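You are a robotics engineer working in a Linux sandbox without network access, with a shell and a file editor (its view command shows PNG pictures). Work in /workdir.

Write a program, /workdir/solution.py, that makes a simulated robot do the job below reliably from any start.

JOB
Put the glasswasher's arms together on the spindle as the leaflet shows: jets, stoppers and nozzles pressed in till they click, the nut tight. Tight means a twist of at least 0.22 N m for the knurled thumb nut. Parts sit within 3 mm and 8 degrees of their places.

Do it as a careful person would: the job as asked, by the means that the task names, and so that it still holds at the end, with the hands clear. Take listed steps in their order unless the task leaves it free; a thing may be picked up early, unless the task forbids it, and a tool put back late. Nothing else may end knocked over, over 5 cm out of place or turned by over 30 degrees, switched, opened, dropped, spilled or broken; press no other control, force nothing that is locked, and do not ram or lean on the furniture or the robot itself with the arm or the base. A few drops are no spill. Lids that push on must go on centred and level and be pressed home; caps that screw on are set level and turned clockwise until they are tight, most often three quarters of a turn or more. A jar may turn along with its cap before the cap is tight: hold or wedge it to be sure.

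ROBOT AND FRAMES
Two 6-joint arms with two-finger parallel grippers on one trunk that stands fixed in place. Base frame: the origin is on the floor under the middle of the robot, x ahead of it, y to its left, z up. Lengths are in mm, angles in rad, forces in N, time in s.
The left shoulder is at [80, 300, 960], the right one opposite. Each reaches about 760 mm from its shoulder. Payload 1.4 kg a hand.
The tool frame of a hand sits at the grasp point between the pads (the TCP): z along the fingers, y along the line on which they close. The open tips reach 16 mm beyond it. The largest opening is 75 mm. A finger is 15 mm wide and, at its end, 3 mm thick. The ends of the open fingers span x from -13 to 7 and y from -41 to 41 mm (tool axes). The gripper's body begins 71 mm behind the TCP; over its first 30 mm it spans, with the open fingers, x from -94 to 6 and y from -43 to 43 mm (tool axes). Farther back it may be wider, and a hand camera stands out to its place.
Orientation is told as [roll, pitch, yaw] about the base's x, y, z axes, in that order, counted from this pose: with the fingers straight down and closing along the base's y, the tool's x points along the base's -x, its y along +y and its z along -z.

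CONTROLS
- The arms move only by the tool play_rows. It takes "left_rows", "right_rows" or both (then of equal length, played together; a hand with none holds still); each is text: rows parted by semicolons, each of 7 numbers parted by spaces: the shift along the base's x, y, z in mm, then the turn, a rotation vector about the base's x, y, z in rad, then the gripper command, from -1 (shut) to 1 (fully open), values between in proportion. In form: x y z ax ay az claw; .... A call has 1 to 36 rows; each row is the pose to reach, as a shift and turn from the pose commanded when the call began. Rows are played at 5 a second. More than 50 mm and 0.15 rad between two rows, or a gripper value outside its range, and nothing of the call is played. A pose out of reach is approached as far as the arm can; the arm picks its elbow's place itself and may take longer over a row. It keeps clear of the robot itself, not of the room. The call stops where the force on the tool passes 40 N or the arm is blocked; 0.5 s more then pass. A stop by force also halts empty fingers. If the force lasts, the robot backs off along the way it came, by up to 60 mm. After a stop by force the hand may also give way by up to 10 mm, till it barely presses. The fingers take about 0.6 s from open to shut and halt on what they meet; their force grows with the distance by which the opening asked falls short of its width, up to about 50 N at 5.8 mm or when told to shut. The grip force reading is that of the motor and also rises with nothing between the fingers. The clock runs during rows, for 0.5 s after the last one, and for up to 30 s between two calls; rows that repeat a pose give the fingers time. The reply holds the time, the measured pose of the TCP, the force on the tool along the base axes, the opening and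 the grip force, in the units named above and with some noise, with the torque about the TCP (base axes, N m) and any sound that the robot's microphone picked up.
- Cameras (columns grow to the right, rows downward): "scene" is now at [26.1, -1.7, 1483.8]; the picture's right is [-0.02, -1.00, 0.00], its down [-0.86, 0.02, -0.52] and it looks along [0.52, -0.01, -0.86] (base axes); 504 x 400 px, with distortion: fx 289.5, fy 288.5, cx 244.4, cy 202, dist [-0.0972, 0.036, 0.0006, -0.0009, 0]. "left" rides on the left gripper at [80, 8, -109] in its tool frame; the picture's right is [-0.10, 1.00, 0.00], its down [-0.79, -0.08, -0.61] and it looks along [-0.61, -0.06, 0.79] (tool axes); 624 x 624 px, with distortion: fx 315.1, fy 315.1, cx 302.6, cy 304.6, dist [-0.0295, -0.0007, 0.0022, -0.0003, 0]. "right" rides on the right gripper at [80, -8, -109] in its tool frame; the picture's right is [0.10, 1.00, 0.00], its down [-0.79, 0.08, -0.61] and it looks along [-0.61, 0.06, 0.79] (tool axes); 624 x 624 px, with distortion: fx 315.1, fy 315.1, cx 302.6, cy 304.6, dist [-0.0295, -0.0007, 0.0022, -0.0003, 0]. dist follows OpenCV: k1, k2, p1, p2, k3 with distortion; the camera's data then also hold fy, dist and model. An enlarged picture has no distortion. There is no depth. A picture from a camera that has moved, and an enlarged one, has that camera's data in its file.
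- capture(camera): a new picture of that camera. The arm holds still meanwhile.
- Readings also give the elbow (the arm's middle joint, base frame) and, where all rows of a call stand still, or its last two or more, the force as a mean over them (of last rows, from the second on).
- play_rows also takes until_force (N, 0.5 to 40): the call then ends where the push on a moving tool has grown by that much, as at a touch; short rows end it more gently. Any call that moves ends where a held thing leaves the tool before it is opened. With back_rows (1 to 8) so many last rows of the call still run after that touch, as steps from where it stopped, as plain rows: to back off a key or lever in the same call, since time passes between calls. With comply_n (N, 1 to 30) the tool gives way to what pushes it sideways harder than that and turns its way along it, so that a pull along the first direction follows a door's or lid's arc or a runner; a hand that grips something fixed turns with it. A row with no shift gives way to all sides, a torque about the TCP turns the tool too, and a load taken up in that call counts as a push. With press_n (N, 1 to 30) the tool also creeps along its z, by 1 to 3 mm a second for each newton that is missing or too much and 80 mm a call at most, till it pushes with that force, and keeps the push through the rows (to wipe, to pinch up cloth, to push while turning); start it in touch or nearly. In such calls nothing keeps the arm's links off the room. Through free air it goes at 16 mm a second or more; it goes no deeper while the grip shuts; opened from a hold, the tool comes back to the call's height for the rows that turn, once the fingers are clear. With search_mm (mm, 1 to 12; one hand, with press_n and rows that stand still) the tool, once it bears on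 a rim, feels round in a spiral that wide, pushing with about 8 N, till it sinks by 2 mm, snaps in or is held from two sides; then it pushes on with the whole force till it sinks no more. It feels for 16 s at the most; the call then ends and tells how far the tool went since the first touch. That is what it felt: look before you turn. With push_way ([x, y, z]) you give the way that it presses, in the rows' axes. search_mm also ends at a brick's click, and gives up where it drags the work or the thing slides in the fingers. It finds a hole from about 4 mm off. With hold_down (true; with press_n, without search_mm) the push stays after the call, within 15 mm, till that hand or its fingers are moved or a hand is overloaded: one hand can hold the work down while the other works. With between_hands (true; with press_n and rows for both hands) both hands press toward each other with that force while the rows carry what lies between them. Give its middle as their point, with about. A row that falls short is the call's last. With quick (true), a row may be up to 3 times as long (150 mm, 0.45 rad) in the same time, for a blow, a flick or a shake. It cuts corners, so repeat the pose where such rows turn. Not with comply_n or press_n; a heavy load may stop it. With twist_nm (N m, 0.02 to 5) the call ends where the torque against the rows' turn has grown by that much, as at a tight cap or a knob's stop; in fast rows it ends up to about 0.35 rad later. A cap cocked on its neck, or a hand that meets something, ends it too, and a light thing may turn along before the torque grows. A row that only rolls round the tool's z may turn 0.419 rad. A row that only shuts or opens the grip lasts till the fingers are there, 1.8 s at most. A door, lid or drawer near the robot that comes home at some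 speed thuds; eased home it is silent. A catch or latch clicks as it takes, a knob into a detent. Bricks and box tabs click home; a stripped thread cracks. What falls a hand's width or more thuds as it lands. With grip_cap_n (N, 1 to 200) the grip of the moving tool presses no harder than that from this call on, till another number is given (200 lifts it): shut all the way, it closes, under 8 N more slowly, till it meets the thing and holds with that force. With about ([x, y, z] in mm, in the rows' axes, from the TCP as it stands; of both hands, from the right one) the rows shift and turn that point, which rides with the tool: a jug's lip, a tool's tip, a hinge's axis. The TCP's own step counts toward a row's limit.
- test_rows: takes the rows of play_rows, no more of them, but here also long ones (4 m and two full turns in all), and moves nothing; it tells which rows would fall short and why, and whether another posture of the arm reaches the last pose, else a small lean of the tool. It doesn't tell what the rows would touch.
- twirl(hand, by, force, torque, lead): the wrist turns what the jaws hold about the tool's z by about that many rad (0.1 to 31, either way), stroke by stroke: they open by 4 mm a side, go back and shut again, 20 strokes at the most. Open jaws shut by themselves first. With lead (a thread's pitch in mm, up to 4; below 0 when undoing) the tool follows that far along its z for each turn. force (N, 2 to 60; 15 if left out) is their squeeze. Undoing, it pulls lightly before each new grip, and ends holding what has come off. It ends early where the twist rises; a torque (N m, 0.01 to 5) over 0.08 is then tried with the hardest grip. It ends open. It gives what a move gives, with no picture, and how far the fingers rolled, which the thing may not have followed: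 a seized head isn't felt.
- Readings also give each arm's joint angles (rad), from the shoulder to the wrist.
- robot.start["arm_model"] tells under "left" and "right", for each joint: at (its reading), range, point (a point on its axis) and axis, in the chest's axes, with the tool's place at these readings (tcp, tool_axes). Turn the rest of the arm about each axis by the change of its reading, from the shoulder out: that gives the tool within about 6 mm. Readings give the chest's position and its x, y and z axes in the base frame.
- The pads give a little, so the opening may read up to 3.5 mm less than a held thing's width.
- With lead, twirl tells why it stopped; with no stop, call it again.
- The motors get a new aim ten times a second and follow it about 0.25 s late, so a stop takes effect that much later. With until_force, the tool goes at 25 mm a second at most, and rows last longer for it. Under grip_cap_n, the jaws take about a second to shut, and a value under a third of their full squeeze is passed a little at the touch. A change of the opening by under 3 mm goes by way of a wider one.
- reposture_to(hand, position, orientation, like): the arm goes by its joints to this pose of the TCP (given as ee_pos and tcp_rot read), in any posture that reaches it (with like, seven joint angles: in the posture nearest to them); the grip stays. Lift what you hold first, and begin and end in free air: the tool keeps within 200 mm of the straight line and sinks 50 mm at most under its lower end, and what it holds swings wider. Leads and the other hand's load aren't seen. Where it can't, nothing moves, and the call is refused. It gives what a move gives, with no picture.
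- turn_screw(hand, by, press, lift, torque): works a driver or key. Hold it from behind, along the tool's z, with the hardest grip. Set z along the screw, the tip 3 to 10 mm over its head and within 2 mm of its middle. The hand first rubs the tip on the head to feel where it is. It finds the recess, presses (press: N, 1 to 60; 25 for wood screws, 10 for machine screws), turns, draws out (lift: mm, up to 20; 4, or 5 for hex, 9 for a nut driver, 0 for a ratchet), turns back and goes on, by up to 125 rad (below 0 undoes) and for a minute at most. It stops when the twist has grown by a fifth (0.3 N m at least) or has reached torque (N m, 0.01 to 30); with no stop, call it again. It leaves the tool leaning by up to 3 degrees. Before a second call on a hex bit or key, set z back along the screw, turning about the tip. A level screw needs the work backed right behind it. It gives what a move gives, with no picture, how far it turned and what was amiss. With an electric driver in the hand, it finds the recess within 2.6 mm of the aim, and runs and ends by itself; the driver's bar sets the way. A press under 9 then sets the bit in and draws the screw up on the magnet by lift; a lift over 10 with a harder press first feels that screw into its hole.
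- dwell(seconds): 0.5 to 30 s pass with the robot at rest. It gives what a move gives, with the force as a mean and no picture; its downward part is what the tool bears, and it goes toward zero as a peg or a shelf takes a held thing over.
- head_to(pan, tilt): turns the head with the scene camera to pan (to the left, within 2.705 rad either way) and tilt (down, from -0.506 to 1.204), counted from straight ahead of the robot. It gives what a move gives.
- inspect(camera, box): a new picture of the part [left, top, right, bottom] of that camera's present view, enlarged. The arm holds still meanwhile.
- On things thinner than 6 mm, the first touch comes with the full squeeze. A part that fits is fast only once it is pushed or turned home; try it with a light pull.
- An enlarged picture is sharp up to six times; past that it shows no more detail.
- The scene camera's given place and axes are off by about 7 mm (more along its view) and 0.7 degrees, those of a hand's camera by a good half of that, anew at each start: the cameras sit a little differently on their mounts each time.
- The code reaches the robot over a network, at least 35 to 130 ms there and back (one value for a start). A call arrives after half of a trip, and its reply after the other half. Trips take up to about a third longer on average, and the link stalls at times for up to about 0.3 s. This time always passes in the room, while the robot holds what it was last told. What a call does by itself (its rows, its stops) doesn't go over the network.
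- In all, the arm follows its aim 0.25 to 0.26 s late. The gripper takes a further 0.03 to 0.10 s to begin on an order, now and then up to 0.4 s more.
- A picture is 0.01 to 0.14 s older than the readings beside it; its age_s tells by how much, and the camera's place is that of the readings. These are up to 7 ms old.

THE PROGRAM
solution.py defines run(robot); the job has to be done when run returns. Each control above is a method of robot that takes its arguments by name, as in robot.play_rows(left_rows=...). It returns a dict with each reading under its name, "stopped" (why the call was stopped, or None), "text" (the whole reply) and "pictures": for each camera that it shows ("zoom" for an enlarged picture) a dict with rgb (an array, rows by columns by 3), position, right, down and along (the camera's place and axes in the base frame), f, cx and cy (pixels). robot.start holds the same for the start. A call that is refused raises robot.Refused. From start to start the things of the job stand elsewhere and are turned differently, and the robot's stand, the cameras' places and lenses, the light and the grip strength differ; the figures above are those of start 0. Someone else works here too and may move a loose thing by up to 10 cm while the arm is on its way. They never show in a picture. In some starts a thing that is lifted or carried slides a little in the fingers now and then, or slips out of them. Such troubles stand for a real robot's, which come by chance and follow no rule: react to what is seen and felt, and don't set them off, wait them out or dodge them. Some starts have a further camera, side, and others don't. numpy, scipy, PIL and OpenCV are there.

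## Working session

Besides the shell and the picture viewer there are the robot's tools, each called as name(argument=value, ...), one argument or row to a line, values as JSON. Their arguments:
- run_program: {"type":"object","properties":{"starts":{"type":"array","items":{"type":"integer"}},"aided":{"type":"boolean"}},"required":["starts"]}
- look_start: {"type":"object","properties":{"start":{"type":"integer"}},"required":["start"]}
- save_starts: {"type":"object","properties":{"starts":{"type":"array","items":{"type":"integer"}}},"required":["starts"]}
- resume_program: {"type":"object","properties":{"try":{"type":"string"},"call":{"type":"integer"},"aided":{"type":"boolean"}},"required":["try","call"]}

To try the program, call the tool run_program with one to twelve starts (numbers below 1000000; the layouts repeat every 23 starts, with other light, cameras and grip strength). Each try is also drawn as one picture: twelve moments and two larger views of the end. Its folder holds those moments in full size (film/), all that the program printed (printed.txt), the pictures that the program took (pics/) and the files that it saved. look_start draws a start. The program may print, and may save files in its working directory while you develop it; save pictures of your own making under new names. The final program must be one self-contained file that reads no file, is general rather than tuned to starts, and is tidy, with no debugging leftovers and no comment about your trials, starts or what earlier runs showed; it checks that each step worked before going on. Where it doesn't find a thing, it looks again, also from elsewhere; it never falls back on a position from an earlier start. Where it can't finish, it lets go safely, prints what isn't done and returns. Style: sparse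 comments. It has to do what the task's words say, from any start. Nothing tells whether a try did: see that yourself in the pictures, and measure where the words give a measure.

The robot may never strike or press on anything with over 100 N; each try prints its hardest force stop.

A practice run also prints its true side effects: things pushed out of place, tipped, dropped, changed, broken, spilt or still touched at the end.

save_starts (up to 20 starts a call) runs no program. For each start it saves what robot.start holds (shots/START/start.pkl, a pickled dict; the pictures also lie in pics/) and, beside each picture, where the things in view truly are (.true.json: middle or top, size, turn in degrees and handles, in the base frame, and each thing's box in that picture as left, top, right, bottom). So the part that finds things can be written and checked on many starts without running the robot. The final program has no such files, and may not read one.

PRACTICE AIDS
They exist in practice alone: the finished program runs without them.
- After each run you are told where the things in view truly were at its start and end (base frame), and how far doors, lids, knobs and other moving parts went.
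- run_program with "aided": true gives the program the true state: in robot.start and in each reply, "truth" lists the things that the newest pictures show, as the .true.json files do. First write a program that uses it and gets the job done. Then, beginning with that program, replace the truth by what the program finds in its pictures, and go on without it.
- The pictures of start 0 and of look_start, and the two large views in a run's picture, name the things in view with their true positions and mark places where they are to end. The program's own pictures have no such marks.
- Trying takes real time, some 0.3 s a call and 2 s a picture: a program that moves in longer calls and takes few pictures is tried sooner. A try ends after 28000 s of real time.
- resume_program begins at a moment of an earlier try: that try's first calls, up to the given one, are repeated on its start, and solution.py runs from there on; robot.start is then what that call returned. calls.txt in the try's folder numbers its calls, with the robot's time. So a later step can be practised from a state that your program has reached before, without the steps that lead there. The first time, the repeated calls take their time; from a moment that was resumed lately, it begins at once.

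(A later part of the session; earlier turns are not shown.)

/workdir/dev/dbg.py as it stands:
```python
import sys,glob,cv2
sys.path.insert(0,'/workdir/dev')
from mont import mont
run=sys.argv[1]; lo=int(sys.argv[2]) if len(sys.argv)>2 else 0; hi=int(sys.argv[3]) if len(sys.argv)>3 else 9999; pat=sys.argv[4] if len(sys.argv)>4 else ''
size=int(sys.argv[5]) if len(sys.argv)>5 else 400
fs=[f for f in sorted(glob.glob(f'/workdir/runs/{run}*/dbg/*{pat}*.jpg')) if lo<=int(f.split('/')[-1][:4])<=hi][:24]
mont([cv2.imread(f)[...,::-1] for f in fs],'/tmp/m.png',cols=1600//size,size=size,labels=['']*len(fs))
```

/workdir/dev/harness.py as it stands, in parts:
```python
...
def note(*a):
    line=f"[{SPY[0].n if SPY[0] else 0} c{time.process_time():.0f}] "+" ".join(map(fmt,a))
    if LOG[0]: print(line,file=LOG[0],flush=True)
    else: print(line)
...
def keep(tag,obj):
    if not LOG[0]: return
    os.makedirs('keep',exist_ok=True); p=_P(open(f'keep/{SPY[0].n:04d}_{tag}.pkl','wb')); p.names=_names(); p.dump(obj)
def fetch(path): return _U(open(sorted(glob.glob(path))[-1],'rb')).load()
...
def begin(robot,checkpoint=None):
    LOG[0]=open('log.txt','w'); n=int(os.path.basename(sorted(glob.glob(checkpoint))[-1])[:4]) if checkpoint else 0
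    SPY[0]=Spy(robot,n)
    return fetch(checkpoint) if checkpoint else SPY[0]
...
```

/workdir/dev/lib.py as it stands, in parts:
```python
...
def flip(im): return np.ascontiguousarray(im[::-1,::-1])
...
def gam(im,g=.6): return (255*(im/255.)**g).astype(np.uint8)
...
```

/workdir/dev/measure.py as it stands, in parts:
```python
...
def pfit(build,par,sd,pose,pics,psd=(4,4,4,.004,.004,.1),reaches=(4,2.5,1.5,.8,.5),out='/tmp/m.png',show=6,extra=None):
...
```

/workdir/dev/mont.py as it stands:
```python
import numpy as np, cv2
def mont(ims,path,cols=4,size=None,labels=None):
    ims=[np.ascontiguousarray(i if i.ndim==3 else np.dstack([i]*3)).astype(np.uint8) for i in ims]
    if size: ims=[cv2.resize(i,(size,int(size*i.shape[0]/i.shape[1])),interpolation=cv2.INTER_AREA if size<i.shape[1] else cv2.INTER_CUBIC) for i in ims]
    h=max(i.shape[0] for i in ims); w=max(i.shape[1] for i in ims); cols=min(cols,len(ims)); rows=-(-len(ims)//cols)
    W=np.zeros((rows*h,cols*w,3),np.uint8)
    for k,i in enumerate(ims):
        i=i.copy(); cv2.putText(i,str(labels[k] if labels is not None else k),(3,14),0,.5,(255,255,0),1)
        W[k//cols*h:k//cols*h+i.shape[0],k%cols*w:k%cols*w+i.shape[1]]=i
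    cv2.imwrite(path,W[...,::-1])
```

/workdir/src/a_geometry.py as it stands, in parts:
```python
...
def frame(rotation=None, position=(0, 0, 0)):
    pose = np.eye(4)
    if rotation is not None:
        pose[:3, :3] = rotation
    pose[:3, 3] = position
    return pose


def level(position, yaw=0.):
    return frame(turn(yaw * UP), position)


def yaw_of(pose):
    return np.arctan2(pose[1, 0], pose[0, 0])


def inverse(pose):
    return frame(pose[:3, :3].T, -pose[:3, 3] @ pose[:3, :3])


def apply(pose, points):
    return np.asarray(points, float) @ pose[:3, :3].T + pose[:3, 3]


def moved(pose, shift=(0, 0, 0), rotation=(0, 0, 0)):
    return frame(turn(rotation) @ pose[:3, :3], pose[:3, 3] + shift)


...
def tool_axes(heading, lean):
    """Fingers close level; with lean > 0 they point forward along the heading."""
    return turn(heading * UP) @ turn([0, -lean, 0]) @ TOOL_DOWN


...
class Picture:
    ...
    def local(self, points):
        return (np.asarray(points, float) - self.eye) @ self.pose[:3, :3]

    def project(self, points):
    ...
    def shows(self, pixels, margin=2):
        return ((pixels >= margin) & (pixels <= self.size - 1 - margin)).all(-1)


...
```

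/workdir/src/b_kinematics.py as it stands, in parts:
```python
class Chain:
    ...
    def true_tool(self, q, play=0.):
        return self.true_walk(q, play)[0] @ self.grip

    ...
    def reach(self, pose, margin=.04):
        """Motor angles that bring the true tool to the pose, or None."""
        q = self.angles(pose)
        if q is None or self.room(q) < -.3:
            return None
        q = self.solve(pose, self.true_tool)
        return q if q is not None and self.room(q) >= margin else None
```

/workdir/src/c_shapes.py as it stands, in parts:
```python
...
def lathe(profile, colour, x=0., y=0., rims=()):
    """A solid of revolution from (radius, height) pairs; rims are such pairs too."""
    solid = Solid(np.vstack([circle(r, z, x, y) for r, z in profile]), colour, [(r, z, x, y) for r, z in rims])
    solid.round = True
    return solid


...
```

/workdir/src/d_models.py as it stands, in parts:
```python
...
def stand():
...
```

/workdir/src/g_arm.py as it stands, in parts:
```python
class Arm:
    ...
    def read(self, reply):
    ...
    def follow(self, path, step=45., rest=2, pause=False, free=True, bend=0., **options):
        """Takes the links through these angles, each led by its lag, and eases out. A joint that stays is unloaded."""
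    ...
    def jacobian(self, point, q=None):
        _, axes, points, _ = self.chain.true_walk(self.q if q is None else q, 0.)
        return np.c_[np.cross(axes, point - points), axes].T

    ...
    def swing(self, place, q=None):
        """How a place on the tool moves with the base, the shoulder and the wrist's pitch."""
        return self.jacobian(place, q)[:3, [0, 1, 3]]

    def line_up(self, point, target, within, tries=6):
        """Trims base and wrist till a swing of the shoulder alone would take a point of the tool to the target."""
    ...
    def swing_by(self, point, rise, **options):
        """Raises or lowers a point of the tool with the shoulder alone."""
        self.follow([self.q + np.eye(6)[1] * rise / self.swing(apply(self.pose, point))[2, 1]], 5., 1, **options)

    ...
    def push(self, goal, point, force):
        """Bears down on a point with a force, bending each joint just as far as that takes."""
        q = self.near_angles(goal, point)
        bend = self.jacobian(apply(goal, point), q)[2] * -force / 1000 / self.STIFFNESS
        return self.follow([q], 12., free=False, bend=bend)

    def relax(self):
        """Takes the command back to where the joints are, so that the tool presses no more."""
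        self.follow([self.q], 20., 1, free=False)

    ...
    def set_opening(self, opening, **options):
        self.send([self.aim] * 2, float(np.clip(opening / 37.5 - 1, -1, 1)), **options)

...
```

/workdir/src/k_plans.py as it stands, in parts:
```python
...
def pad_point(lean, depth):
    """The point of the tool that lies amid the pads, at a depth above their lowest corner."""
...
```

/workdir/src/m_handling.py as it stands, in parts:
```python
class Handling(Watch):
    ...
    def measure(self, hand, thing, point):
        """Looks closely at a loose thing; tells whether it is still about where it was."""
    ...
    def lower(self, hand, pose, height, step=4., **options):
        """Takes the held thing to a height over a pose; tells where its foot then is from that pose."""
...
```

View /tmp/m.png

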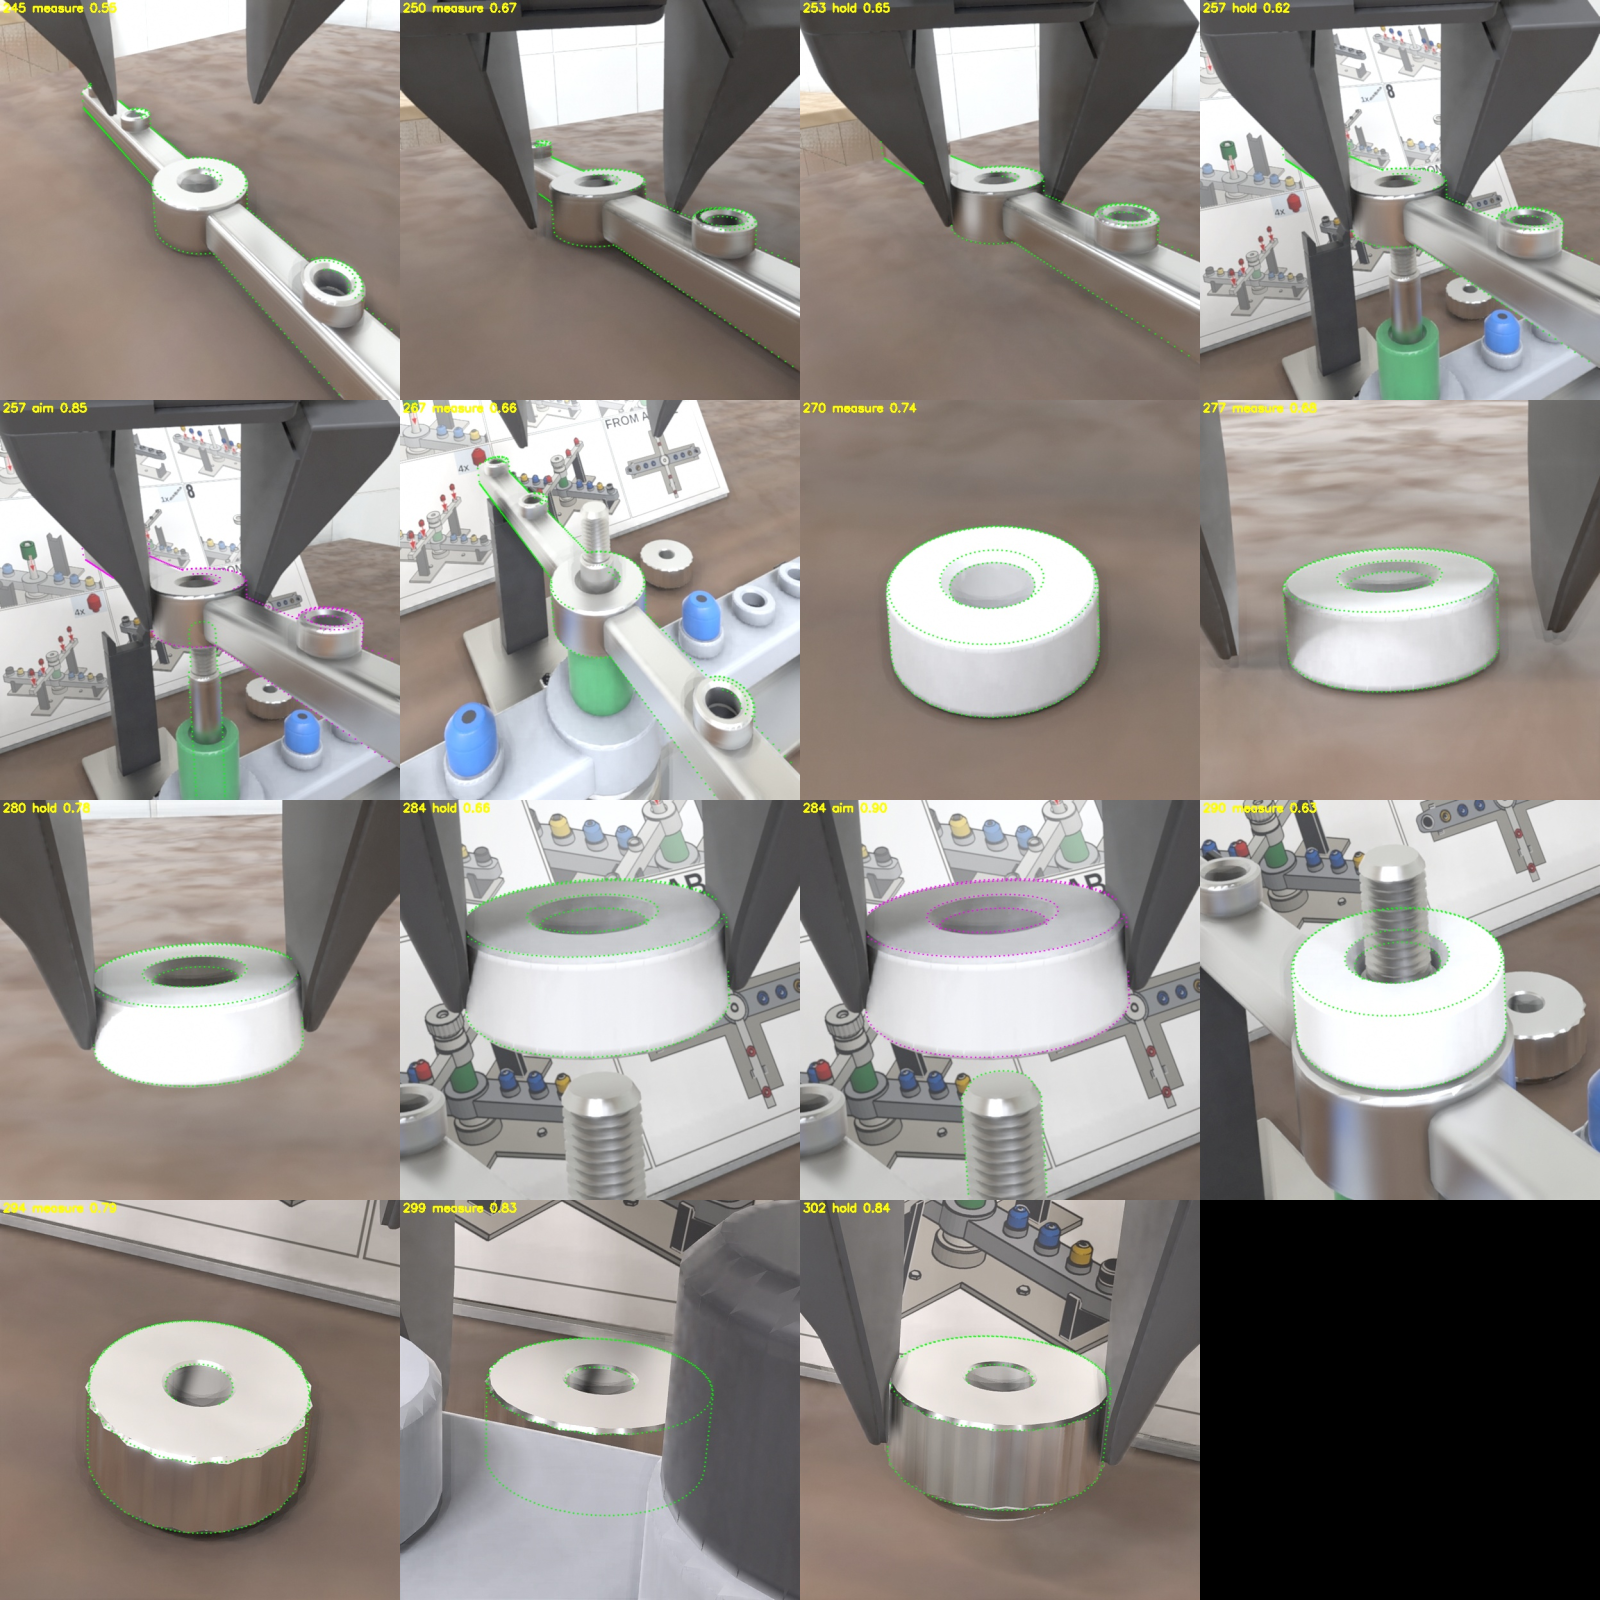

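```bash
cd /workdir; ls runs/026_start0/keep; grep -n "lower\|carry\|pick" runs/024_start0/log.txt | head -24 | cut -c1-170; cat > /tmp/t.py <<'E'
exec(open('/workdir/dev/lib.py').read())
w,hand,pose=fetch('/workdir/runs/026_start0/keep/*nut.pkl')
print(hand.chain.limits/DEG)
for sx,sy in ((544,-44),(588,0),(490,-200),(560,50)):
  for h in w.hands:
    print(sx,sy,h.side)
    for lean in (0,10,15,20,25,30,35,40,45):
        ok=[]
        for hd in range(-180,180,5):
            ax=tool_axes(hd*DEG,lean*DEG); t=frame(ax,vec(sx,sy,740+128)-ax@pad_point(lean*DEG,8))
            if h.chain.reach(t,.03) is not None: ok.append(hd)
        if ok: print('   ',lean,ok[0],ok[-1],len(ok)*5)
E
python /tmp/t.py
```

```text
0267_step.pkl
0290_step.pkl
0303_lags.pkl
0303_nut.pkl
1:[56 c3] pick left bush@[509.6 271.7 740.1] yaw0.0 tilt0.0 T[503.  271.7 758.7] h-0 l38 open 46.00 lift [ 0.  0. 40.]
10:[70 c5] carry T[536.9 -41.7 777.1] h-30 l38 drop 18.93
11:[72 c5]   lower 123.50 [ -1.85  -3.56 126.61] [ 0.01 -0.37 -0.24] F [-0.4  -0.24  1.23]
12:[73 c5]   lower 116.50 [ -0.01  -0.16 115.25] [ 0.2  -0.15  0.12] F [ 0.39 -0.75  0.98]
18:[77 c6]   lower 33.93 [-0.83 -0.37 35.76] [ 0.01  0.08 -0.06] F [ 0.01 -0.21  1.14]
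19:[78 c6]   lower 16.93 [-0.49 -0.21 20.18] [ 0.01 -0.04  0.03] F [-0.11 -0.14  1.65]
21:[80 c7] pick right wash arm@[497.  152.2 740.2] yaw8.1 tilt0.2 T[455.4 146.3 760.1] h8 l38 open 48.00 lift [ 0.  0. 40.]
30:[93 c9] carry T[543.6 -86.9 790.6] h91 l39 drop 0.00
31:[95 c10]   lower 111.50 [  0.94  -6.44 113.35] [-1.06 -0.18 -0.23] F [ 3.13  0.66 -0.42]
32:[96 c10]   lower 104.50 [  0.02  -4.82 100.1 ] [-0.92  0.44 -0.14] F [ 5.05  0.87 -0.75]
39:[101 c10]   lower 15.00 [ 0.72 -0.87 10.52] [-0.6  -0.65  0.06] F [ 0.92  0.17 -0.25]
40:[102 c10]   lower -2.00 [ 0.95 -0.21  1.13] [-0.51 -1.1   0.22] F [-0.15 -0.87  3.59]
43:[105 c11] pick right blue jet@[362.7 -10.2 740.5] yaw0.0 tilt0.0 T[359.6 -13.3 766.5] h45 l22 open 30.00 lift [ 0.  0. 40.]
52:[119 c12] carry T[539.5 -95.5 817.2] h30 l23 drop 0.00
53:[121 c13]   lower 19.60 [-0.92  1.44 20.74] [ 0.41  0.34 -0.13] F [-4.67 -1.89 -0.43]
54:[122 c13]   lower 12.60 [ 1.72  0.36 14.67] [ 0.53  0.13 -0.41] F [ 4.15  2.06 -0.27]
63:[128 c14]   lower 17.60 [ 0.06 -0.77 19.25] [-0.21  0.09 -0.36] F [ 1.16  0.68 -1.49]
64:[129 c14]   lower 12.60 [-0.28 -1.45 11.93] [-0.18  0.05 -0.38] F [ 4.61  1.62 -0.37]
79:[142 c15] pick right blue jet@[ 387.6 -469.6  740.1] yaw-0.0 tilt0.0 T[ 382.8 -466.8  765.8] h-30 l30 open 30.00 lift [ 0.  0. 40.]
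88:[156 c16] carry T[533.3   5.1 815.9] h15 l32 drop 0.00
89:[158 c17]   lower 19.60 [-3.47  3.34 20.1 ] [0.08 0.22 0.62] F [-4.63 -2.9  -0.09]
90:[159 c17]   lower 12.60 [ 0.79  0.86 14.09] [0.2  0.07 0.14] F [0.34 0.67 1.24]
103:[169 c18]   lower 17.60 [ 2.36 -4.57 13.73] [-0.13  0.26 -0.26] F [ 3.93  2.3  -0.59]
104:[170 c18]   lower 12.60 [-0.71  0.66 11.09] [-0.09  0.27  0.29] F [ 4.59  2.93 -0.62]
[[-148.  173.]
 [ -88.  118.]
 [   2.  175.]
 [ -88.   88.]
 [   2.  178.]
 [-118.  118.]]
544 -44 right
    20 5 50 50
    25 -20 75 100
    30 -30 85 120
    35 -35 90 130
    40 -40 95 140
    45 -40 95 140
544 -44 left
    30 -55 -15 45
    35 -75 5 85
    40 -85 15 105
    45 -90 20 115
588 0 right
    35 5 55 55
    40 -10 70 85
    45 -15 75 95
588 0 left
    35 -60 0 65
    40 -70 10 85
    45 -75 20 100
490 -200 right
    0 -105 130 240
    10 -100 130 235
    15 -100 125 230
    20 -95 125 225
    25 -95 120 220
    30 -90 115 210
    35 -85 110 200
    40 -80 105 190
    45 -80 105 190
490 -200 left
    45 -65 -35 35
560 50 right
    35 15 55 45
    40 0 70 75
    45 -10 80 95
560 50 left
    25 -65 15 85
    30 -80 30 115
    35 -85 35 125
    40 -90 40 135
    45 -90 40 135
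```

```bash
cd /workdir; cat > solution.py <<'E'
exec(open('/workdir/dev/lib.py').read())
def truth(name):
    for t in getattr(SPY[0],'truth',[]):
        if name in t['name']: return {k:v for k,v in t.items() if k not in('name','box','size','boxes')}
def run(robot):
    w,hand,pose=begin(robot,'/workdir/runs/026_start0/keep/*nut.pkl')
    S=w.stand.pose
    try:
        pose=S@level([0,0,130],yaw_of(pose)); point=pose[:3,3].copy()
        slant = hand.swing(point)[:, 1]; slant = slant / slant[2] - UP
        for height in (14, 7): w.lower(hand, moved(pose, height * slant), height, 6.)
        shift=w.aim(hand,w.stand,STAND.solids[3:5],point); note(truth('nut'))
        foot=hand.hold[:3,3]; target=point+shift
        hand.line_up(foot,target-UP,.8)
        hand.swing_by(foot,target[2]-6-apply(hand.pose,foot)[2],free=False)
        note('swung',apply(hand.pose,foot)-target,hand.force,hand.heard)
        seen=moved(pose,shift)
        for F in (1,3):
            hand.push(moved(seen,-4*UP)@inverse(hand.hold),foot,F)
            note('pushed',F,apply(hand.pose,foot)-target,hand.force,hand.heard)
            w.aim(hand,w.stand,STAND.solids[3:5],point); note(truth('nut'))
        keep('nut2',(w,hand,seen))
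        centre=target*[1,1,0]
        tool0=moved(seen,(apply(hand.pose,foot)-target)[2]*UP)@inverse(hand.hold)
        for a0,a1 in ((0,-25),(-25,-50)):
            path=[hand.chain.reach(level(centre,a*DEG)@level(-centre)@tool0,-.02) for a in np.linspace(a0,a1,5)[1:]]
            bend=hand.jacobian(target,path[-1])[2]*-2/1000/hand.STIFFNESS
            hand.follow(path,45.,free=False,bend=bend)
            note('turned',a1,apply(hand.pose,foot)-target,hand.pose,hand.force,hand.torque,hand.heard)
            w.aim(hand,w.stand,STAND.solids[3:5],point); note(truth('nut'))
        hand.relax()
        note('relaxed',apply(hand.pose,foot)-target,hand.force)
        hand.set_opening(48)
        note('open',apply(hand.pose,foot)-target,hand.force)
        nut=hand.held; nut.pose=hand.pose@hand.hold; hand.held=None
        w.measure(hand,nut,nut.middle); note(truth('nut'))
        keep('nut3',(w,hand,seen))
    except Exception: note(traceback.format_exc())
E
tail -3 runs/026_start0/calls.txt | cut -c1-200
```

```text
301 616.2 s play_rows
302 616.2 s inspect
303 622.2 s play_rows
```

resume_program(
  try="026_start0",
  call=303,
  aided=true,
)

```text
start 0: the program ran to its end; ended at 648 s after 17 calls; force stops 0; side effects: none; picture: runs/027_start0/film.png
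truly, at the start (base frame, mm): plastic wash arm middle [500.0, 148.0, 753.0], turned 8.0 degrees; spacer sleeve middle [442.0, 440.0, 755.0], turned -74.0 degrees; steel rinse arm middle [630.0, 358.0, 751.0], turned 77.0 degrees; bearing bush middle [511.0, 372.0, 746.0], turned -94.0 degrees; bearing bush middle [513.0, 267.0, 746.0], turned 79.0 degrees; knurled thumb nut middle [637.0, -158.0, 749.0], turned -1.0 degrees; yellow wash jet middle [621.0, -502.0, 751.0], turned -176.0 degrees; blue wash jet middle [364.0, -14.0, 751.0], turned -28.0 degrees; blue wash jet middle [359.0, -335.0, 751.0], turned 13.0 degrees; blue wash jet middle [500.0, -256.0, 751.0], turned -88.0 degrees; blue wash jet middle [386.0, -474.0, 751.0], turned 69.0 degrees; yellow wash jet middle [639.0, -398.0, 751.0], turned -26.0 degrees; end stopper middle [456.0, -219.0, 749.0], turned 151.0 degrees; end stopper middle [482.0, -534.0, 749.0], turned 93.0 degrees; red rinse nozzle middle [381.0, -75.0, 751.0], turned -131.0 degrees; red rinse nozzle middle [340.0, -251.0, 751.0], turned -149.0 degrees
truly, at the end (base frame, mm): plastic wash arm middle [544.0, -50.0, 785.0], turned 90.0 degrees; spacer sleeve middle [545.0, -50.0, 809.0], turned -119.0 degrees; steel rinse arm middle [545.0, -50.0, 836.0], turned 0.0 degrees; bearing bush middle [546.0, -50.0, 848.0], turned -138.0 degrees; bearing bush middle [545.0, -50.0, 766.0], turned 47.0 degrees; knurled thumb nut middle [682.0, -322.0, 757.0], turned 159.0 degrees; yellow wash jet middle [621.0, -502.0, 751.0], turned -176.0 degrees; blue wash jet middle [544.0, -100.0, 801.0], turned -44.0 degrees; blue wash jet middle [500.0, -256.0, 751.0], turned -88.0 degrees; blue wash jet middle [544.0, 0.0, 801.0], turned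 116.0 degrees; yellow wash jet middle [639.0, -398.0, 751.0], turned -26.0 degrees; end stopper middle [456.0, -219.0, 749.0], turned 151.0 degrees; end stopper middle [544.0, -199.0, 800.0], turned 137.0 degrees; red rinse nozzle middle [381.0, -75.0, 751.0], turned -131.0 degrees; red rinse nozzle middle [340.0, -251.0, 751.0], turned -149.0 degrees; leaflet middle [794.0, -73.0, 873.0], turned -91.0 degrees
```

```bash
cd /workdir; cat runs/027_start0/log.txt | cut -c1-260; python dev/dbg.py 027 0 9999 'aim' 400
```

```text
[304 c1]   lower 14 [-1.52 -0.21 10.2 ] [-0.47  0.51 -0.59] F [0.61 0.47 0.15]
[305 c1]   lower 7 [-0.65  0.24  5.96] [-0.27  0.16 -0.68] F [ 5.04  2.94 -0.44]
[306 c2] hold nut 0.80 [2.67 0.28 0.46] [ 0.04  1.86 -0.01]
[306 c2] aim 0.90 [0.21 0.31 0.  ]
[306 c2] {'centre': [546.0, -49.0, 882.0], 'yaw': 14.0, 'tilt': 2, 'foot_top_z': [871.0, 892.0]}
[306 c2]     line_up [-0.53  0.   -2.57] height 5.27
[307 c2]     line_up [ 0.88  0.   -1.71] height 5.30
[308 c2]     line_up [0.86 0.   0.29] height 6.66
[309 c2] swung [ 1.19 -0.33  2.21] [-2.5 -1.   2.8] 
[310 c2] pushed 1 [ 0.95 -0.18  2.24] [3.88 2.21 1.37] 
[311 c3] hold nut 0.78 [-0.89 -0.05  0.57] [ 0.06 -1.54 -0.06]
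[311 c3] aim 0.87 [0.07 0.62 0.  ]
[311 c3] {'centre': [549.0, -49.0, 880.0], 'yaw': 14.0, 'tilt': 1, 'foot_top_z': [870.0, 890.0]}
[312 c3] pushed 3 [0.65 0.23 1.41] [-3.4  -2.41  3.13] 
[313 c4] hold nut 0.81 [ 0.11 -0.22  0.27] [ 0.01 -0.08 -0.05]
[313 c4] aim 0.90 [-0.14  0.78  0.  ]
[313 c4] {'centre': [549.0, -49.0, 880.0], 'yaw': 14.0, 'tilt': 0, 'foot_top_z': [870.0, 890.0]}
[314 c4] turned -25 [-1.03 -0.21  1.89] T[539.6 -46.4 896.6] h5 l29 [-4.52 -2.68  0.53] [ 0.03 -0.02  0.08] 
[315 c5] hold nut 0.80 [-0.22 -0.12  0.34] [-0.07 -0.07  0.03]
[315 c5] aim 0.92 [0.19 0.26 0.  ]
[315 c5] {'centre': [548.0, -50.0, 880.0], 'yaw': -11.0, 'tilt': 1, 'foot_top_z': [870.0, 890.0]}
[316 c5] turned -50 [0.2  0.95 1.93] T[540.6 -43.6 896.6] h-20 l29 [-4.35 -3.68  0.05] [ 0.02 -0.01  0.04] 
[317 c6] hold nut 0.80 [-0.3  -0.54  0.18] [ 0.03 -0.06 -0.06]
[317 c6] aim 0.89 [ 0.14 -0.11 -0.  ]
[317 c6] {'centre': [549.0, -51.0, 880.0], 'yaw': -35.0, 'tilt': 1, 'foot_top_z': [870.0, 890.0]}
[318 c6] relaxed [0.56 1.2  2.84] [-1.9 -1.4 -1.6]
[319 c6] open [0.56 1.2  2.94] [-1.33 -1.13 -0.8 ]
[320 c7] measure nut@[546.2 -45.3 872.3] yaw-34.9 tilt0.4 0.45 [-0.73 -0.31 -3.16] [-2.24  0.85  0.  ] True
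[320 c7] {'centre': [676.0, -314.0, 758.0], 'yaw': -177.0, 'tilt': 59, 'foot_top_z': [735.0, 780.0]}
```

View /tmp/m.png

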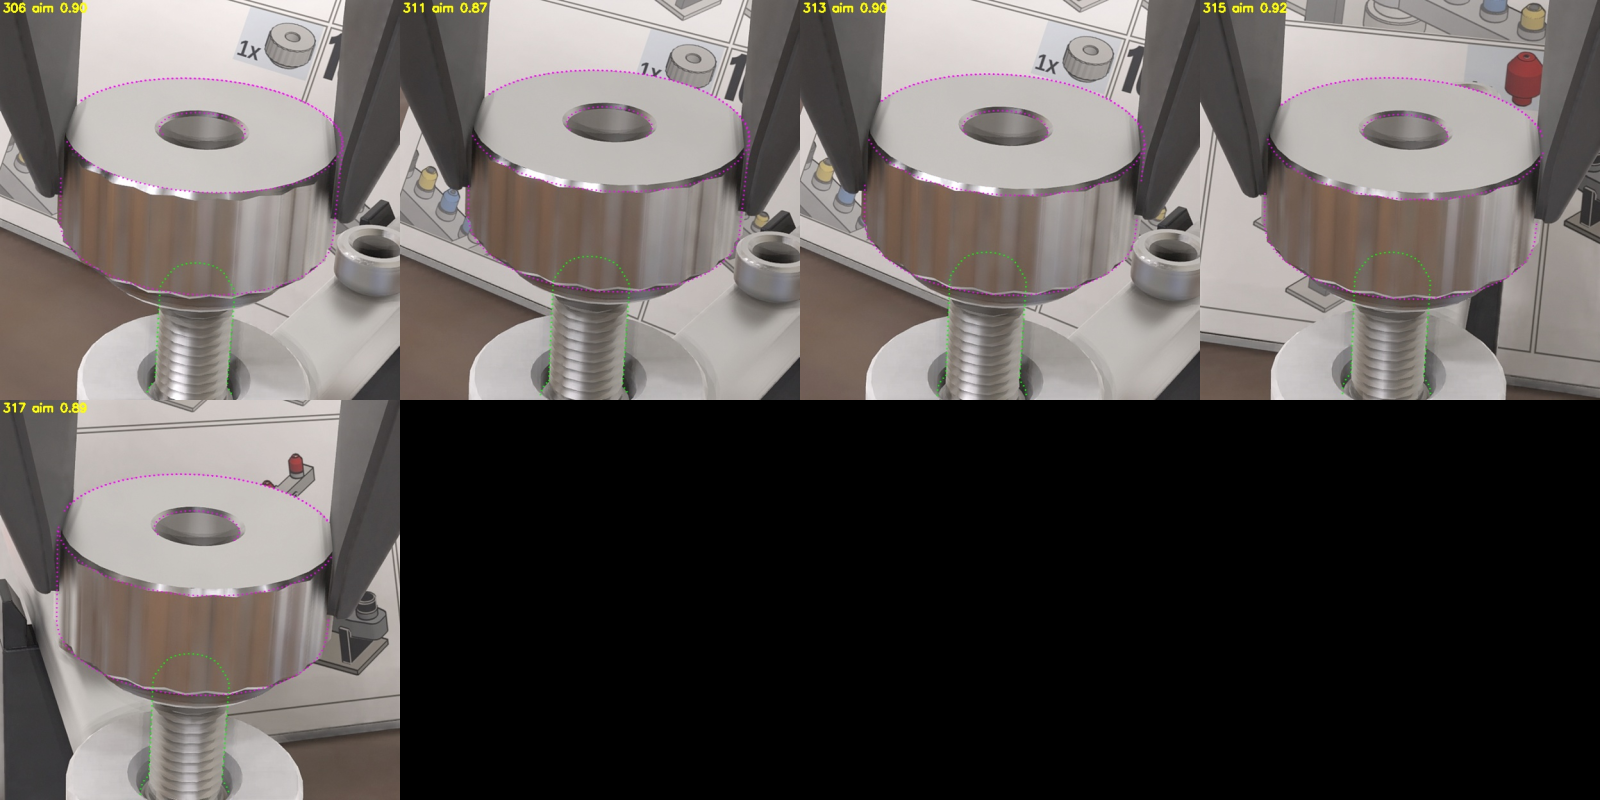

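```bash
cd /workdir; cat dev/measure.py; ls runs/019_start0 runs/009_start0 | head -30; cat dev/mont.py
```

```text
exec(open('/workdir/dev/lib.py').read())
from scipy.spatial import cKDTree
Z=loadP('/workdir/runs/019_start0/P.pkl')
SV=revive(pickle.load(open('/workdir/dev/c0.pkl','rb'))[1])
for p in SV: p.white=gripper_grey(p)
for p in Z:
    if p.dist.any(): w=gripper_grey(p)
    p.white=w
def hid(p): return [(gripper(p.opening)[:-2],p.tool)]
def pfit(build,par,sd,pose,pics,psd=(4,4,4,.004,.004,.1),reaches=(4,2.5,1.5,.8,.5),out='/tmp/m.png',show=6,extra=None):
    names=list(sd); par=dict(par); p0=dict(par); pose0=pose.copy()
    pose,share,_=fit_pose([(p,hid(p)) for p in pics],build(**par),pose,psd,(8,5,3))
    off=np.zeros((len(pics),2))
    for reach in reaches:
        S=build(**par); rows=[];rhs=[]; N=len(names)+6+2*len(pics)
        alt=[build(**{**par,n:par[n]+.15}) for n in names]
        for i,p in enumerate(pics):
            pts,ways,cols=outline(p,S,pose,hid(p))
            if len(pts)<8: continue
            W=apply(pose,pts); sc=p.f/p.local(W)[:,2].mean()
            px,n,st=find_edges(p,W,ways@pose[:3,:3].T,cols,max(2,reach*sc+norm(off[i])*sc))
            u=p.project(W); miss=((u+off[i]*sc-px)*n).sum(1)
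            J=np.zeros((len(pts),N))
            for k,A in enumerate(alt):
                a,aw,ac=outline(p,A,pose,(),spacing=1.)
                d,j=cKDTree(a).query(pts); b=a[j]+aw[j]*((pts-a[j])*aw[j]).sum(1)[:,None]
                dd=((p.project(apply(pose,b))-u)*n).sum(1)/.15
                J[:,k]=np.where(np.abs(dd)<2.5*sc,dd,0)*(np.abs(dd)>.08*sc)
            for k in range(6):
                e=np.zeros(6); e[k]=.01 if k<3 else 1e-4
                J[:,len(names)+k]=((p.project(apply(moved(pose,e[:3],e[3:]),pts))-u)*n).sum(1)/e[k]
            J[:,len(names)+6+2*i:len(names)+8+2*i]=n*sc
            w=np.sqrt(st)/(1+(miss/max(.4*reach*sc,.7))**2)/max(.6,.12*sc)/2
            rows.append(J*w[:,None]); rhs.append(-miss*w)
        s=np.r_[[sd[n] for n in names],psd,np.full(off.size,.35)]
        cur=np.r_[[par[n]-p0[n] for n in names],gap(pose,pose0),off.ravel()]
        A=np.vstack(rows+[np.diag(1/s)]); b=np.concatenate(rhs+[-cur/s])
        d=np.linalg.lstsq(A,b,rcond=None)[0]; err=np.sqrt(np.diag(np.linalg.inv(A.T@A)))
        for k,n in enumerate(names): par[n]+=d[k]
        pose=moved(pose,d[len(names):len(names)+3],d[len(names)+3:len(names)+6]); off+=d[len(names)+6:].reshape(-1,2)
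    print({n:f'{par[n]:.2f}~{err[k]:.2f}' for k,n in enumerate(names)}); print('pose',pose[:3,3],turn_of(pose[:3,:3])/DEG,'off',off.std().round(2))
    ims=[]
    for i,p in list(enumerate(pics))[:show]:
        q=copy(p); q.matrix=p.matrix.copy(); q.matrix[:2,2]+=off[i]*p.f/p.local(pose[:3,3])[2]
        ims.append(flip(draw(gam(p.rgb,.8).copy(),q,build(**par),pose,hid(p),spacing=6)))
    if out: mont(ims,out,3,624)
    return par,pose
def seen(pt,n=8):
    c=[p for p in SV if p.shows(p.project(pt),20) and p.local(pt)[2]>50 and in_sight(p,np.array([pt],float),hid(p))[0]]
    return sorted(c,key=lambda p:norm(p.eye-pt))[:n]
runs/009_start0:
calls.txt
film
film.png
log.pkl
out.txt
pics
printed.txt
solution.py

runs/019_start0:
P.pkl
calls.txt
film
film.png
log.txt
pics
printed.txt
solution.py
import numpy as np, cv2
def mont(ims,path,cols=4,size=None,labels=None):
    ims=[np.ascontiguousarray(i if i.ndim==3 else np.dstack([i]*3)).astype(np.uint8) for i in ims]
    if size: ims=[cv2.resize(i,(size,int(size*i.shape[0]/i.shape[1])),interpolation=cv2.INTER_AREA if size<i.shape[1] else cv2.INTER_CUBIC) for i in ims]
    h=max(i.shape[0] for i in ims); w=max(i.shape[1] for i in ims); cols=min(cols,len(ims)); rows=-(-len(ims)//cols)
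    W=np.zeros((rows*h,cols*w,3),np.uint8)
    for k,i in enumerate(ims):
        i=i.copy(); cv2.putText(i,str(labels[k] if labels is not None else k),(3,14),0,.5,(255,255,0),1)
        W[k//cols*h:k//cols*h+i.shape[0],k%cols*w:k%cols*w+i.shape[1]]=i
    cv2.imwrite(path,W[...,::-1])
```

```bash
cd /workdir; cat > /tmp/t.py <<'E'
exec(open('/workdir/dev/measure.py').read())
from collections import Counter
print(Counter(p.tag for p in Z))
pt=vec(636,-152,750)
N=[p for p in Z if not p.dist.any() and p.shows(p.project(pt),60) and p.local(pt)[2]>50]
print([(p.tag,round(p.f),p.eye.round()) for p in N])
mont([flip(gam(p.rgb,.8)) for p in N[:6]],'/tmp/m.png',3,530)
E
python /tmp/t.py
```

```text
Counter({'rinse': 12, 'wash': 9, 'stand': 5, 'small': 5, 'bush': 4, 'sleeve': 4, 'spindle': 3, 'boss': 3, 'post': 3, 'post2': 3, 'cradle': 3, 'nut': 3, 'blue': 3, 'stopper': 2, 'red': 2, 'yellow': 2, 'cradle2': 1})
[('nut', 1874, array([ 392., -211.,  955.])), ('nut', 1851, array([ 458., -190.,  897.])), ('post2', 1832, array([ 515.,  221., 1006.]))]
```

View /tmp/m.png

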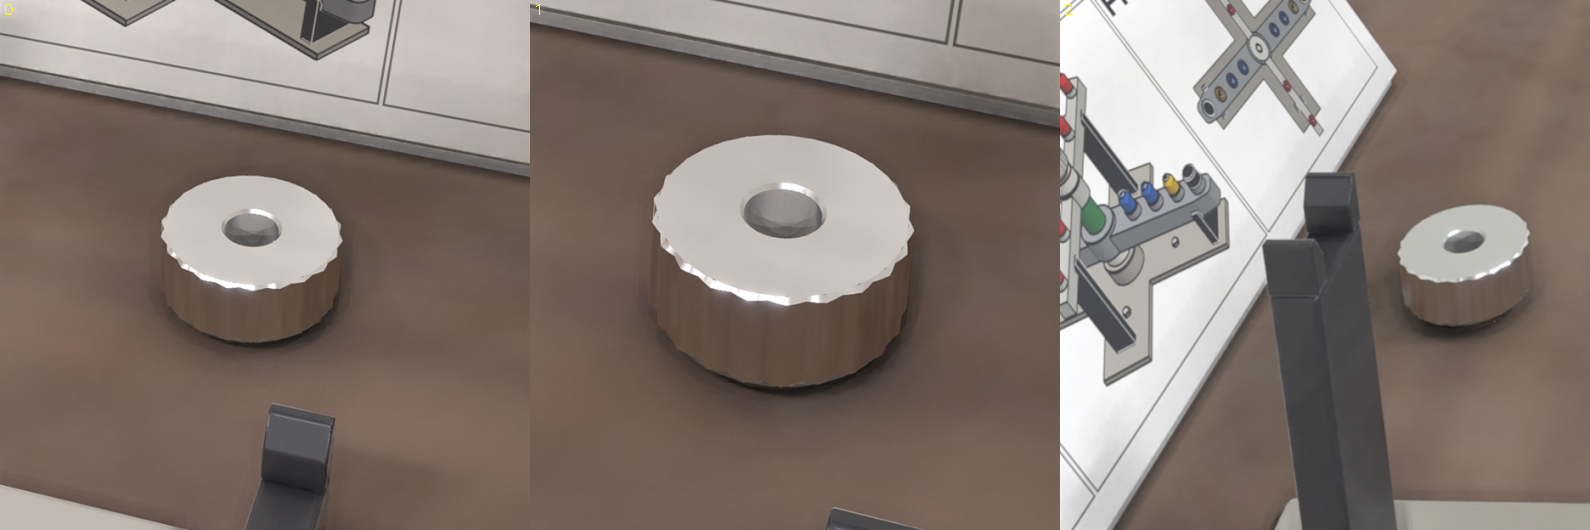

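```bash
cd /workdir; cat > /tmp/t.py <<'E'
exec(open('/workdir/dev/measure.py').read())
pt=vec(636,-152,750)
N=[p for p in Z if not p.dist.any() and p.shows(p.project(pt),60) and p.local(pt)[2]>50]
def build(ro,rt,h,z0,rb,rc):
    return [lathe([(ro-.7,z0),(ro,z0+.8),(ro,h-.9),(rt,h)],"",rims=[(rb,h),(rt,h)]),lathe([(rc,0),(rc,z0+.2)],"")]
par=dict(ro=17.7,rt=17.,h=18.,z0=4.,rb=5.8,rc=13.)
pose=level([636.4,-152,740])
par,pose=pfit(build,par,dict(ro=.5,rt=.5,z0=1,rb=.5,rc=2),pose,N+seen(pt,4),show=3)
E
python /tmp/t.py
```

```text
{'ro': '17.83~0.04', 'rt': '17.73~0.03', 'z0': '4.45~0.06', 'rb': '5.33~0.04', 'rc': '11.00~0.26'}
pose [ 637.16 -152.29  739.71] [-0.01 -0.34 -2.5 ] off 0.26
```

View /tmp/m.png

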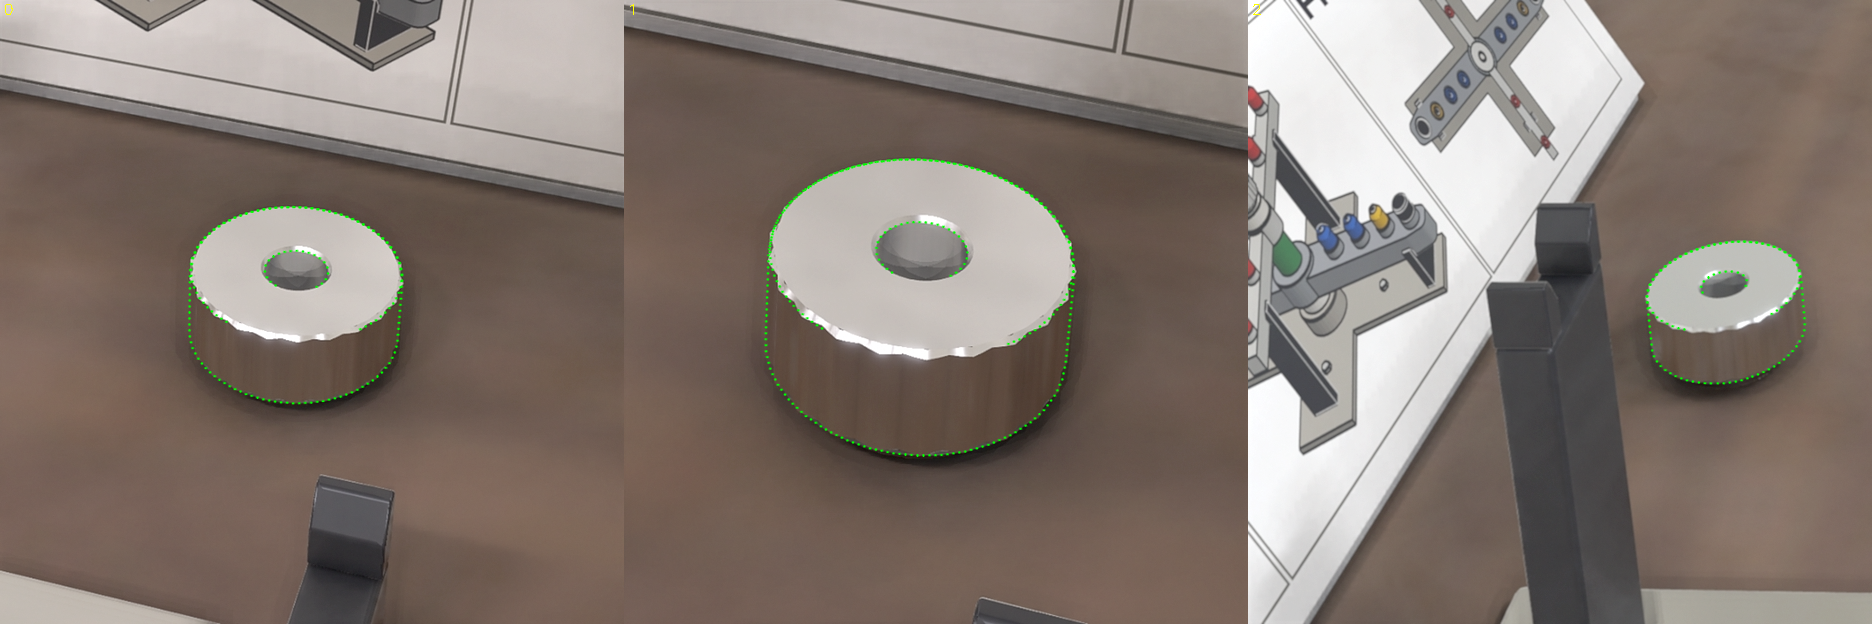

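```bash
cd /workdir; cat > /tmp/t.py <<'E'
exec(open('/workdir/dev/lib.py').read())
w,hand,pose=fetch('/workdir/runs/026_start0/keep/*nut.pkl')
H={h.side:h for h in w.hands}
P=vec(6,22,12,13,9,11)/1000; M=-vec(6,26,18,14,10,11)/1000
for run in ('024','026'):
    L=fetch(f'/workdir/runs/{run}_start0/keep/*lags.pkl')
    print(run)
    for k,(side,start,end,way,lag,step,free,a,b) in enumerate(L[:44]):
        h=H[side]; tool=h.chain.true_tool(end)
        g=(h.jacobian(tool[:3,3],end)[2]/1000/h.STIFFNESS)[1:4]
        ok=(np.abs(end-start)>.004)[1:4]&(way[1:4]!=0)
        r=(lag-np.where(way>0,P,M))[1:4]
        print(k,side[0],tool[:3,3].round(),free,np.where(ok,r/g,np.nan))
E
python /tmp/t.py
```

```text
024
0 l [504. 272. 799.] True [ 0.72 -1.35  0.19]
1 l [501. 275. 781.] True [ 0.53  0.48 -0.21]
2 l [501. 274. 767.] True [0.7   nan 0.36]
3 l [501. 274. 758.] True [-0.14 -0.78  0.86]
4 l [501. 275. 757.] True [0.34  nan 0.47]
5 l [503. 274. 759.] True [nan nan nan]
6 l [501. 274. 757.] True [ nan 0.81 0.05]
7 l [501. 275. 758.] True [nan nan nan]
8 l [502. 271. 797.] True [ 0.43 -1.02 -0.05]
9 l [533. -47. 908.] True [ 0.91 -1.41  0.61]
10 l [537. -45. 903.] True [-0.   -0.67  0.36]
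11 l [538. -41. 892.] True [  nan  0.61 -0.12]
12 l [537. -41. 884.] False [-0.29   nan   nan]
13 l [537. -41. 882.] False [nan nan nan]
14 l [538. -40. 812.] False [-0.27 -0.02  0.65]
15 l [538. -40. 797.] False [-0.74  0.28  0.66]
16 l [538. -40. 895.] True [ 0.85  1.38 -0.31]
17 l [ 259.  479. 1001.] True [-2.81  1.94  0.3 ]
18 r [454. 150. 804.] True [-0.95  2.35 -1.25]
19 r [457. 147. 784.] True [ 0.55 -3.53  0.36]
20 r [456. 151. 774.] True [-0.15 -1.53  0.19]
21 r [457. 147. 761.] True [-1.18  3.24 -1.38]
22 r [455. 146. 757.] True [-0.03 -1.19  0.69]
23 r [457. 148. 761.] True [  nan -2.44   nan]
24 r [452. 139. 781.] True [2.94 0.53 1.8 ]
25 r [547. -94. 904.] True [ 1.46 -1.    0.55]
26 r [546. -90. 905.] True [ 1.   -6.22  6.8 ]
27 r [544. -89. 892.] True [ 2.9  -6.43  8.01]
28 r [545. -85. 886.] True [  nan   nan -1.54]
29 r [543. -85. 889.] True [2.07  nan  nan]
30 r [543. -86. 884.] False [0.36  nan  nan]
31 r [544. -86. 801.] False [-0.08  1.85 -7.07]
32 r [544. -85. 791.] False [-2.15  2.02 -3.9 ]
33 r [542. -90. 893.] True [-1.94  7.16 -5.39]
34 r [356. -17. 801.] True [ 0.57 -0.43  0.93]
35 r [358. -13. 787.] True [ 0.78 -1.5   0.7 ]
36 r [357. -13. 773.] True [ 1.37 -1.76  0.85]
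37 r [359. -14. 766.] True [-0.07  0.88 -0.55]
38 r [362. -12. 768.] True [ 0.47 -0.79  0.72]
39 r [363. -11. 771.] True [0.42  nan  nan]
40 r [360. -13. 766.] True [-0.35  2.53 -2.32]
41 r [361. -13. 766.] True [ 0.58 -0.8   0.6 ]
42 r [361. -11. 809.] True [ 1.19 -2.18  1.46]
43 r [540. -94. 847.] True [ 0.89 -2.71  0.7 ]
026
0 l [622. 365. 799.] True [ 0.24  0.56 -0.88]
1 l [622. 355. 778.] True [ 0.84  0.26 -0.23]
2 l [624. 356. 767.] True [0.87  nan 0.26]
3 l [625. 357. 761.] True [ 0.17 -1.28 -0.79]
4 l [623. 358. 758.] True [  nan   nan -0.54]
5 l [615. 355. 785.] True [4.54 0.13 2.3 ]
6 l [529. -47. 905.] True [2.95 2.48 0.39]
7 l [537. -39. 896.] True [2.1  0.11 1.76]
8 l [534. -41. 890.] True [3.35 0.53 1.87]
9 l [534. -40. 889.] True [nan nan nan]
10 l [538. -42. 895.] True [2.41  nan 0.62]
11 l [535. -39. 889.] True [  nan   nan -0.11]
12 l [535. -40. 889.] True [ nan  nan 1.23]
13 l [535. -40. 883.] False [0.66  nan  nan]
14 l [534. -42. 855.] False [1.36 0.02 1.2 ]
15 l [536. -42. 841.] False [0.47 0.75 0.63]
16 l [539. -40. 912.] True [-0.17  2.97 -0.93]
17 l [506. 378. 802.] True [ 1.94 -1.09 -0.32]
18 l [502. 379. 781.] True [ 1.98 -2.64  0.19]
19 l [500. 375. 765.] True [ 1.92 -0.35 -0.43]
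20 l [507. 376. 764.] True [ 1.31 -2.77 -0.07]
21 l [497. 377. 757.] True [  nan -0.7  -0.12]
22 l [504. 377. 761.] True [  nan -3.62   nan]
23 l [500. 375. 758.] True [  nan -0.43 -0.3 ]
24 l [500. 377. 799.] True [ 2.25 -1.9  -0.11]
25 l [537. -41. 910.] True [ 1.24 -2.26  0.71]
26 l [538. -43. 903.] True [0.42 0.26 0.2 ]
27 l [537. -44. 897.] True [  nan -1.05  0.54]
28 l [536. -42. 883.] False [0.18  nan  nan]
29 l [536. -41. 879.] False [ 2.61 -1.07  1.04]
30 l [536. -43. 859.] False [ 0.07 -0.27  0.35]
31 l [536. -42. 899.] True [ 1.46  0.81 -0.2 ]
32 l [ 259.  479. 1002.] True [-1.44  2.7   1.99]
33 r [ 630. -152.  807.] True [-0.54 -0.49  0.15]
34 r [ 630. -151.  789.] True [-1.01  0.68 -0.78]
35 r [ 628. -153.  772.] True [-0.98  2.38 -0.72]
36 r [ 627. -154.  762.] True [ 0.08 -1.9   1.  ]
37 r [ 629. -153.  764.] True [-0.14  2.49 -0.62]
38 r [ 623. -154.  792.] True [ 2.97 -1.29  2.42]
39 r [536. -48. 908.] True [ 1.32 -1.48  1.79]
```

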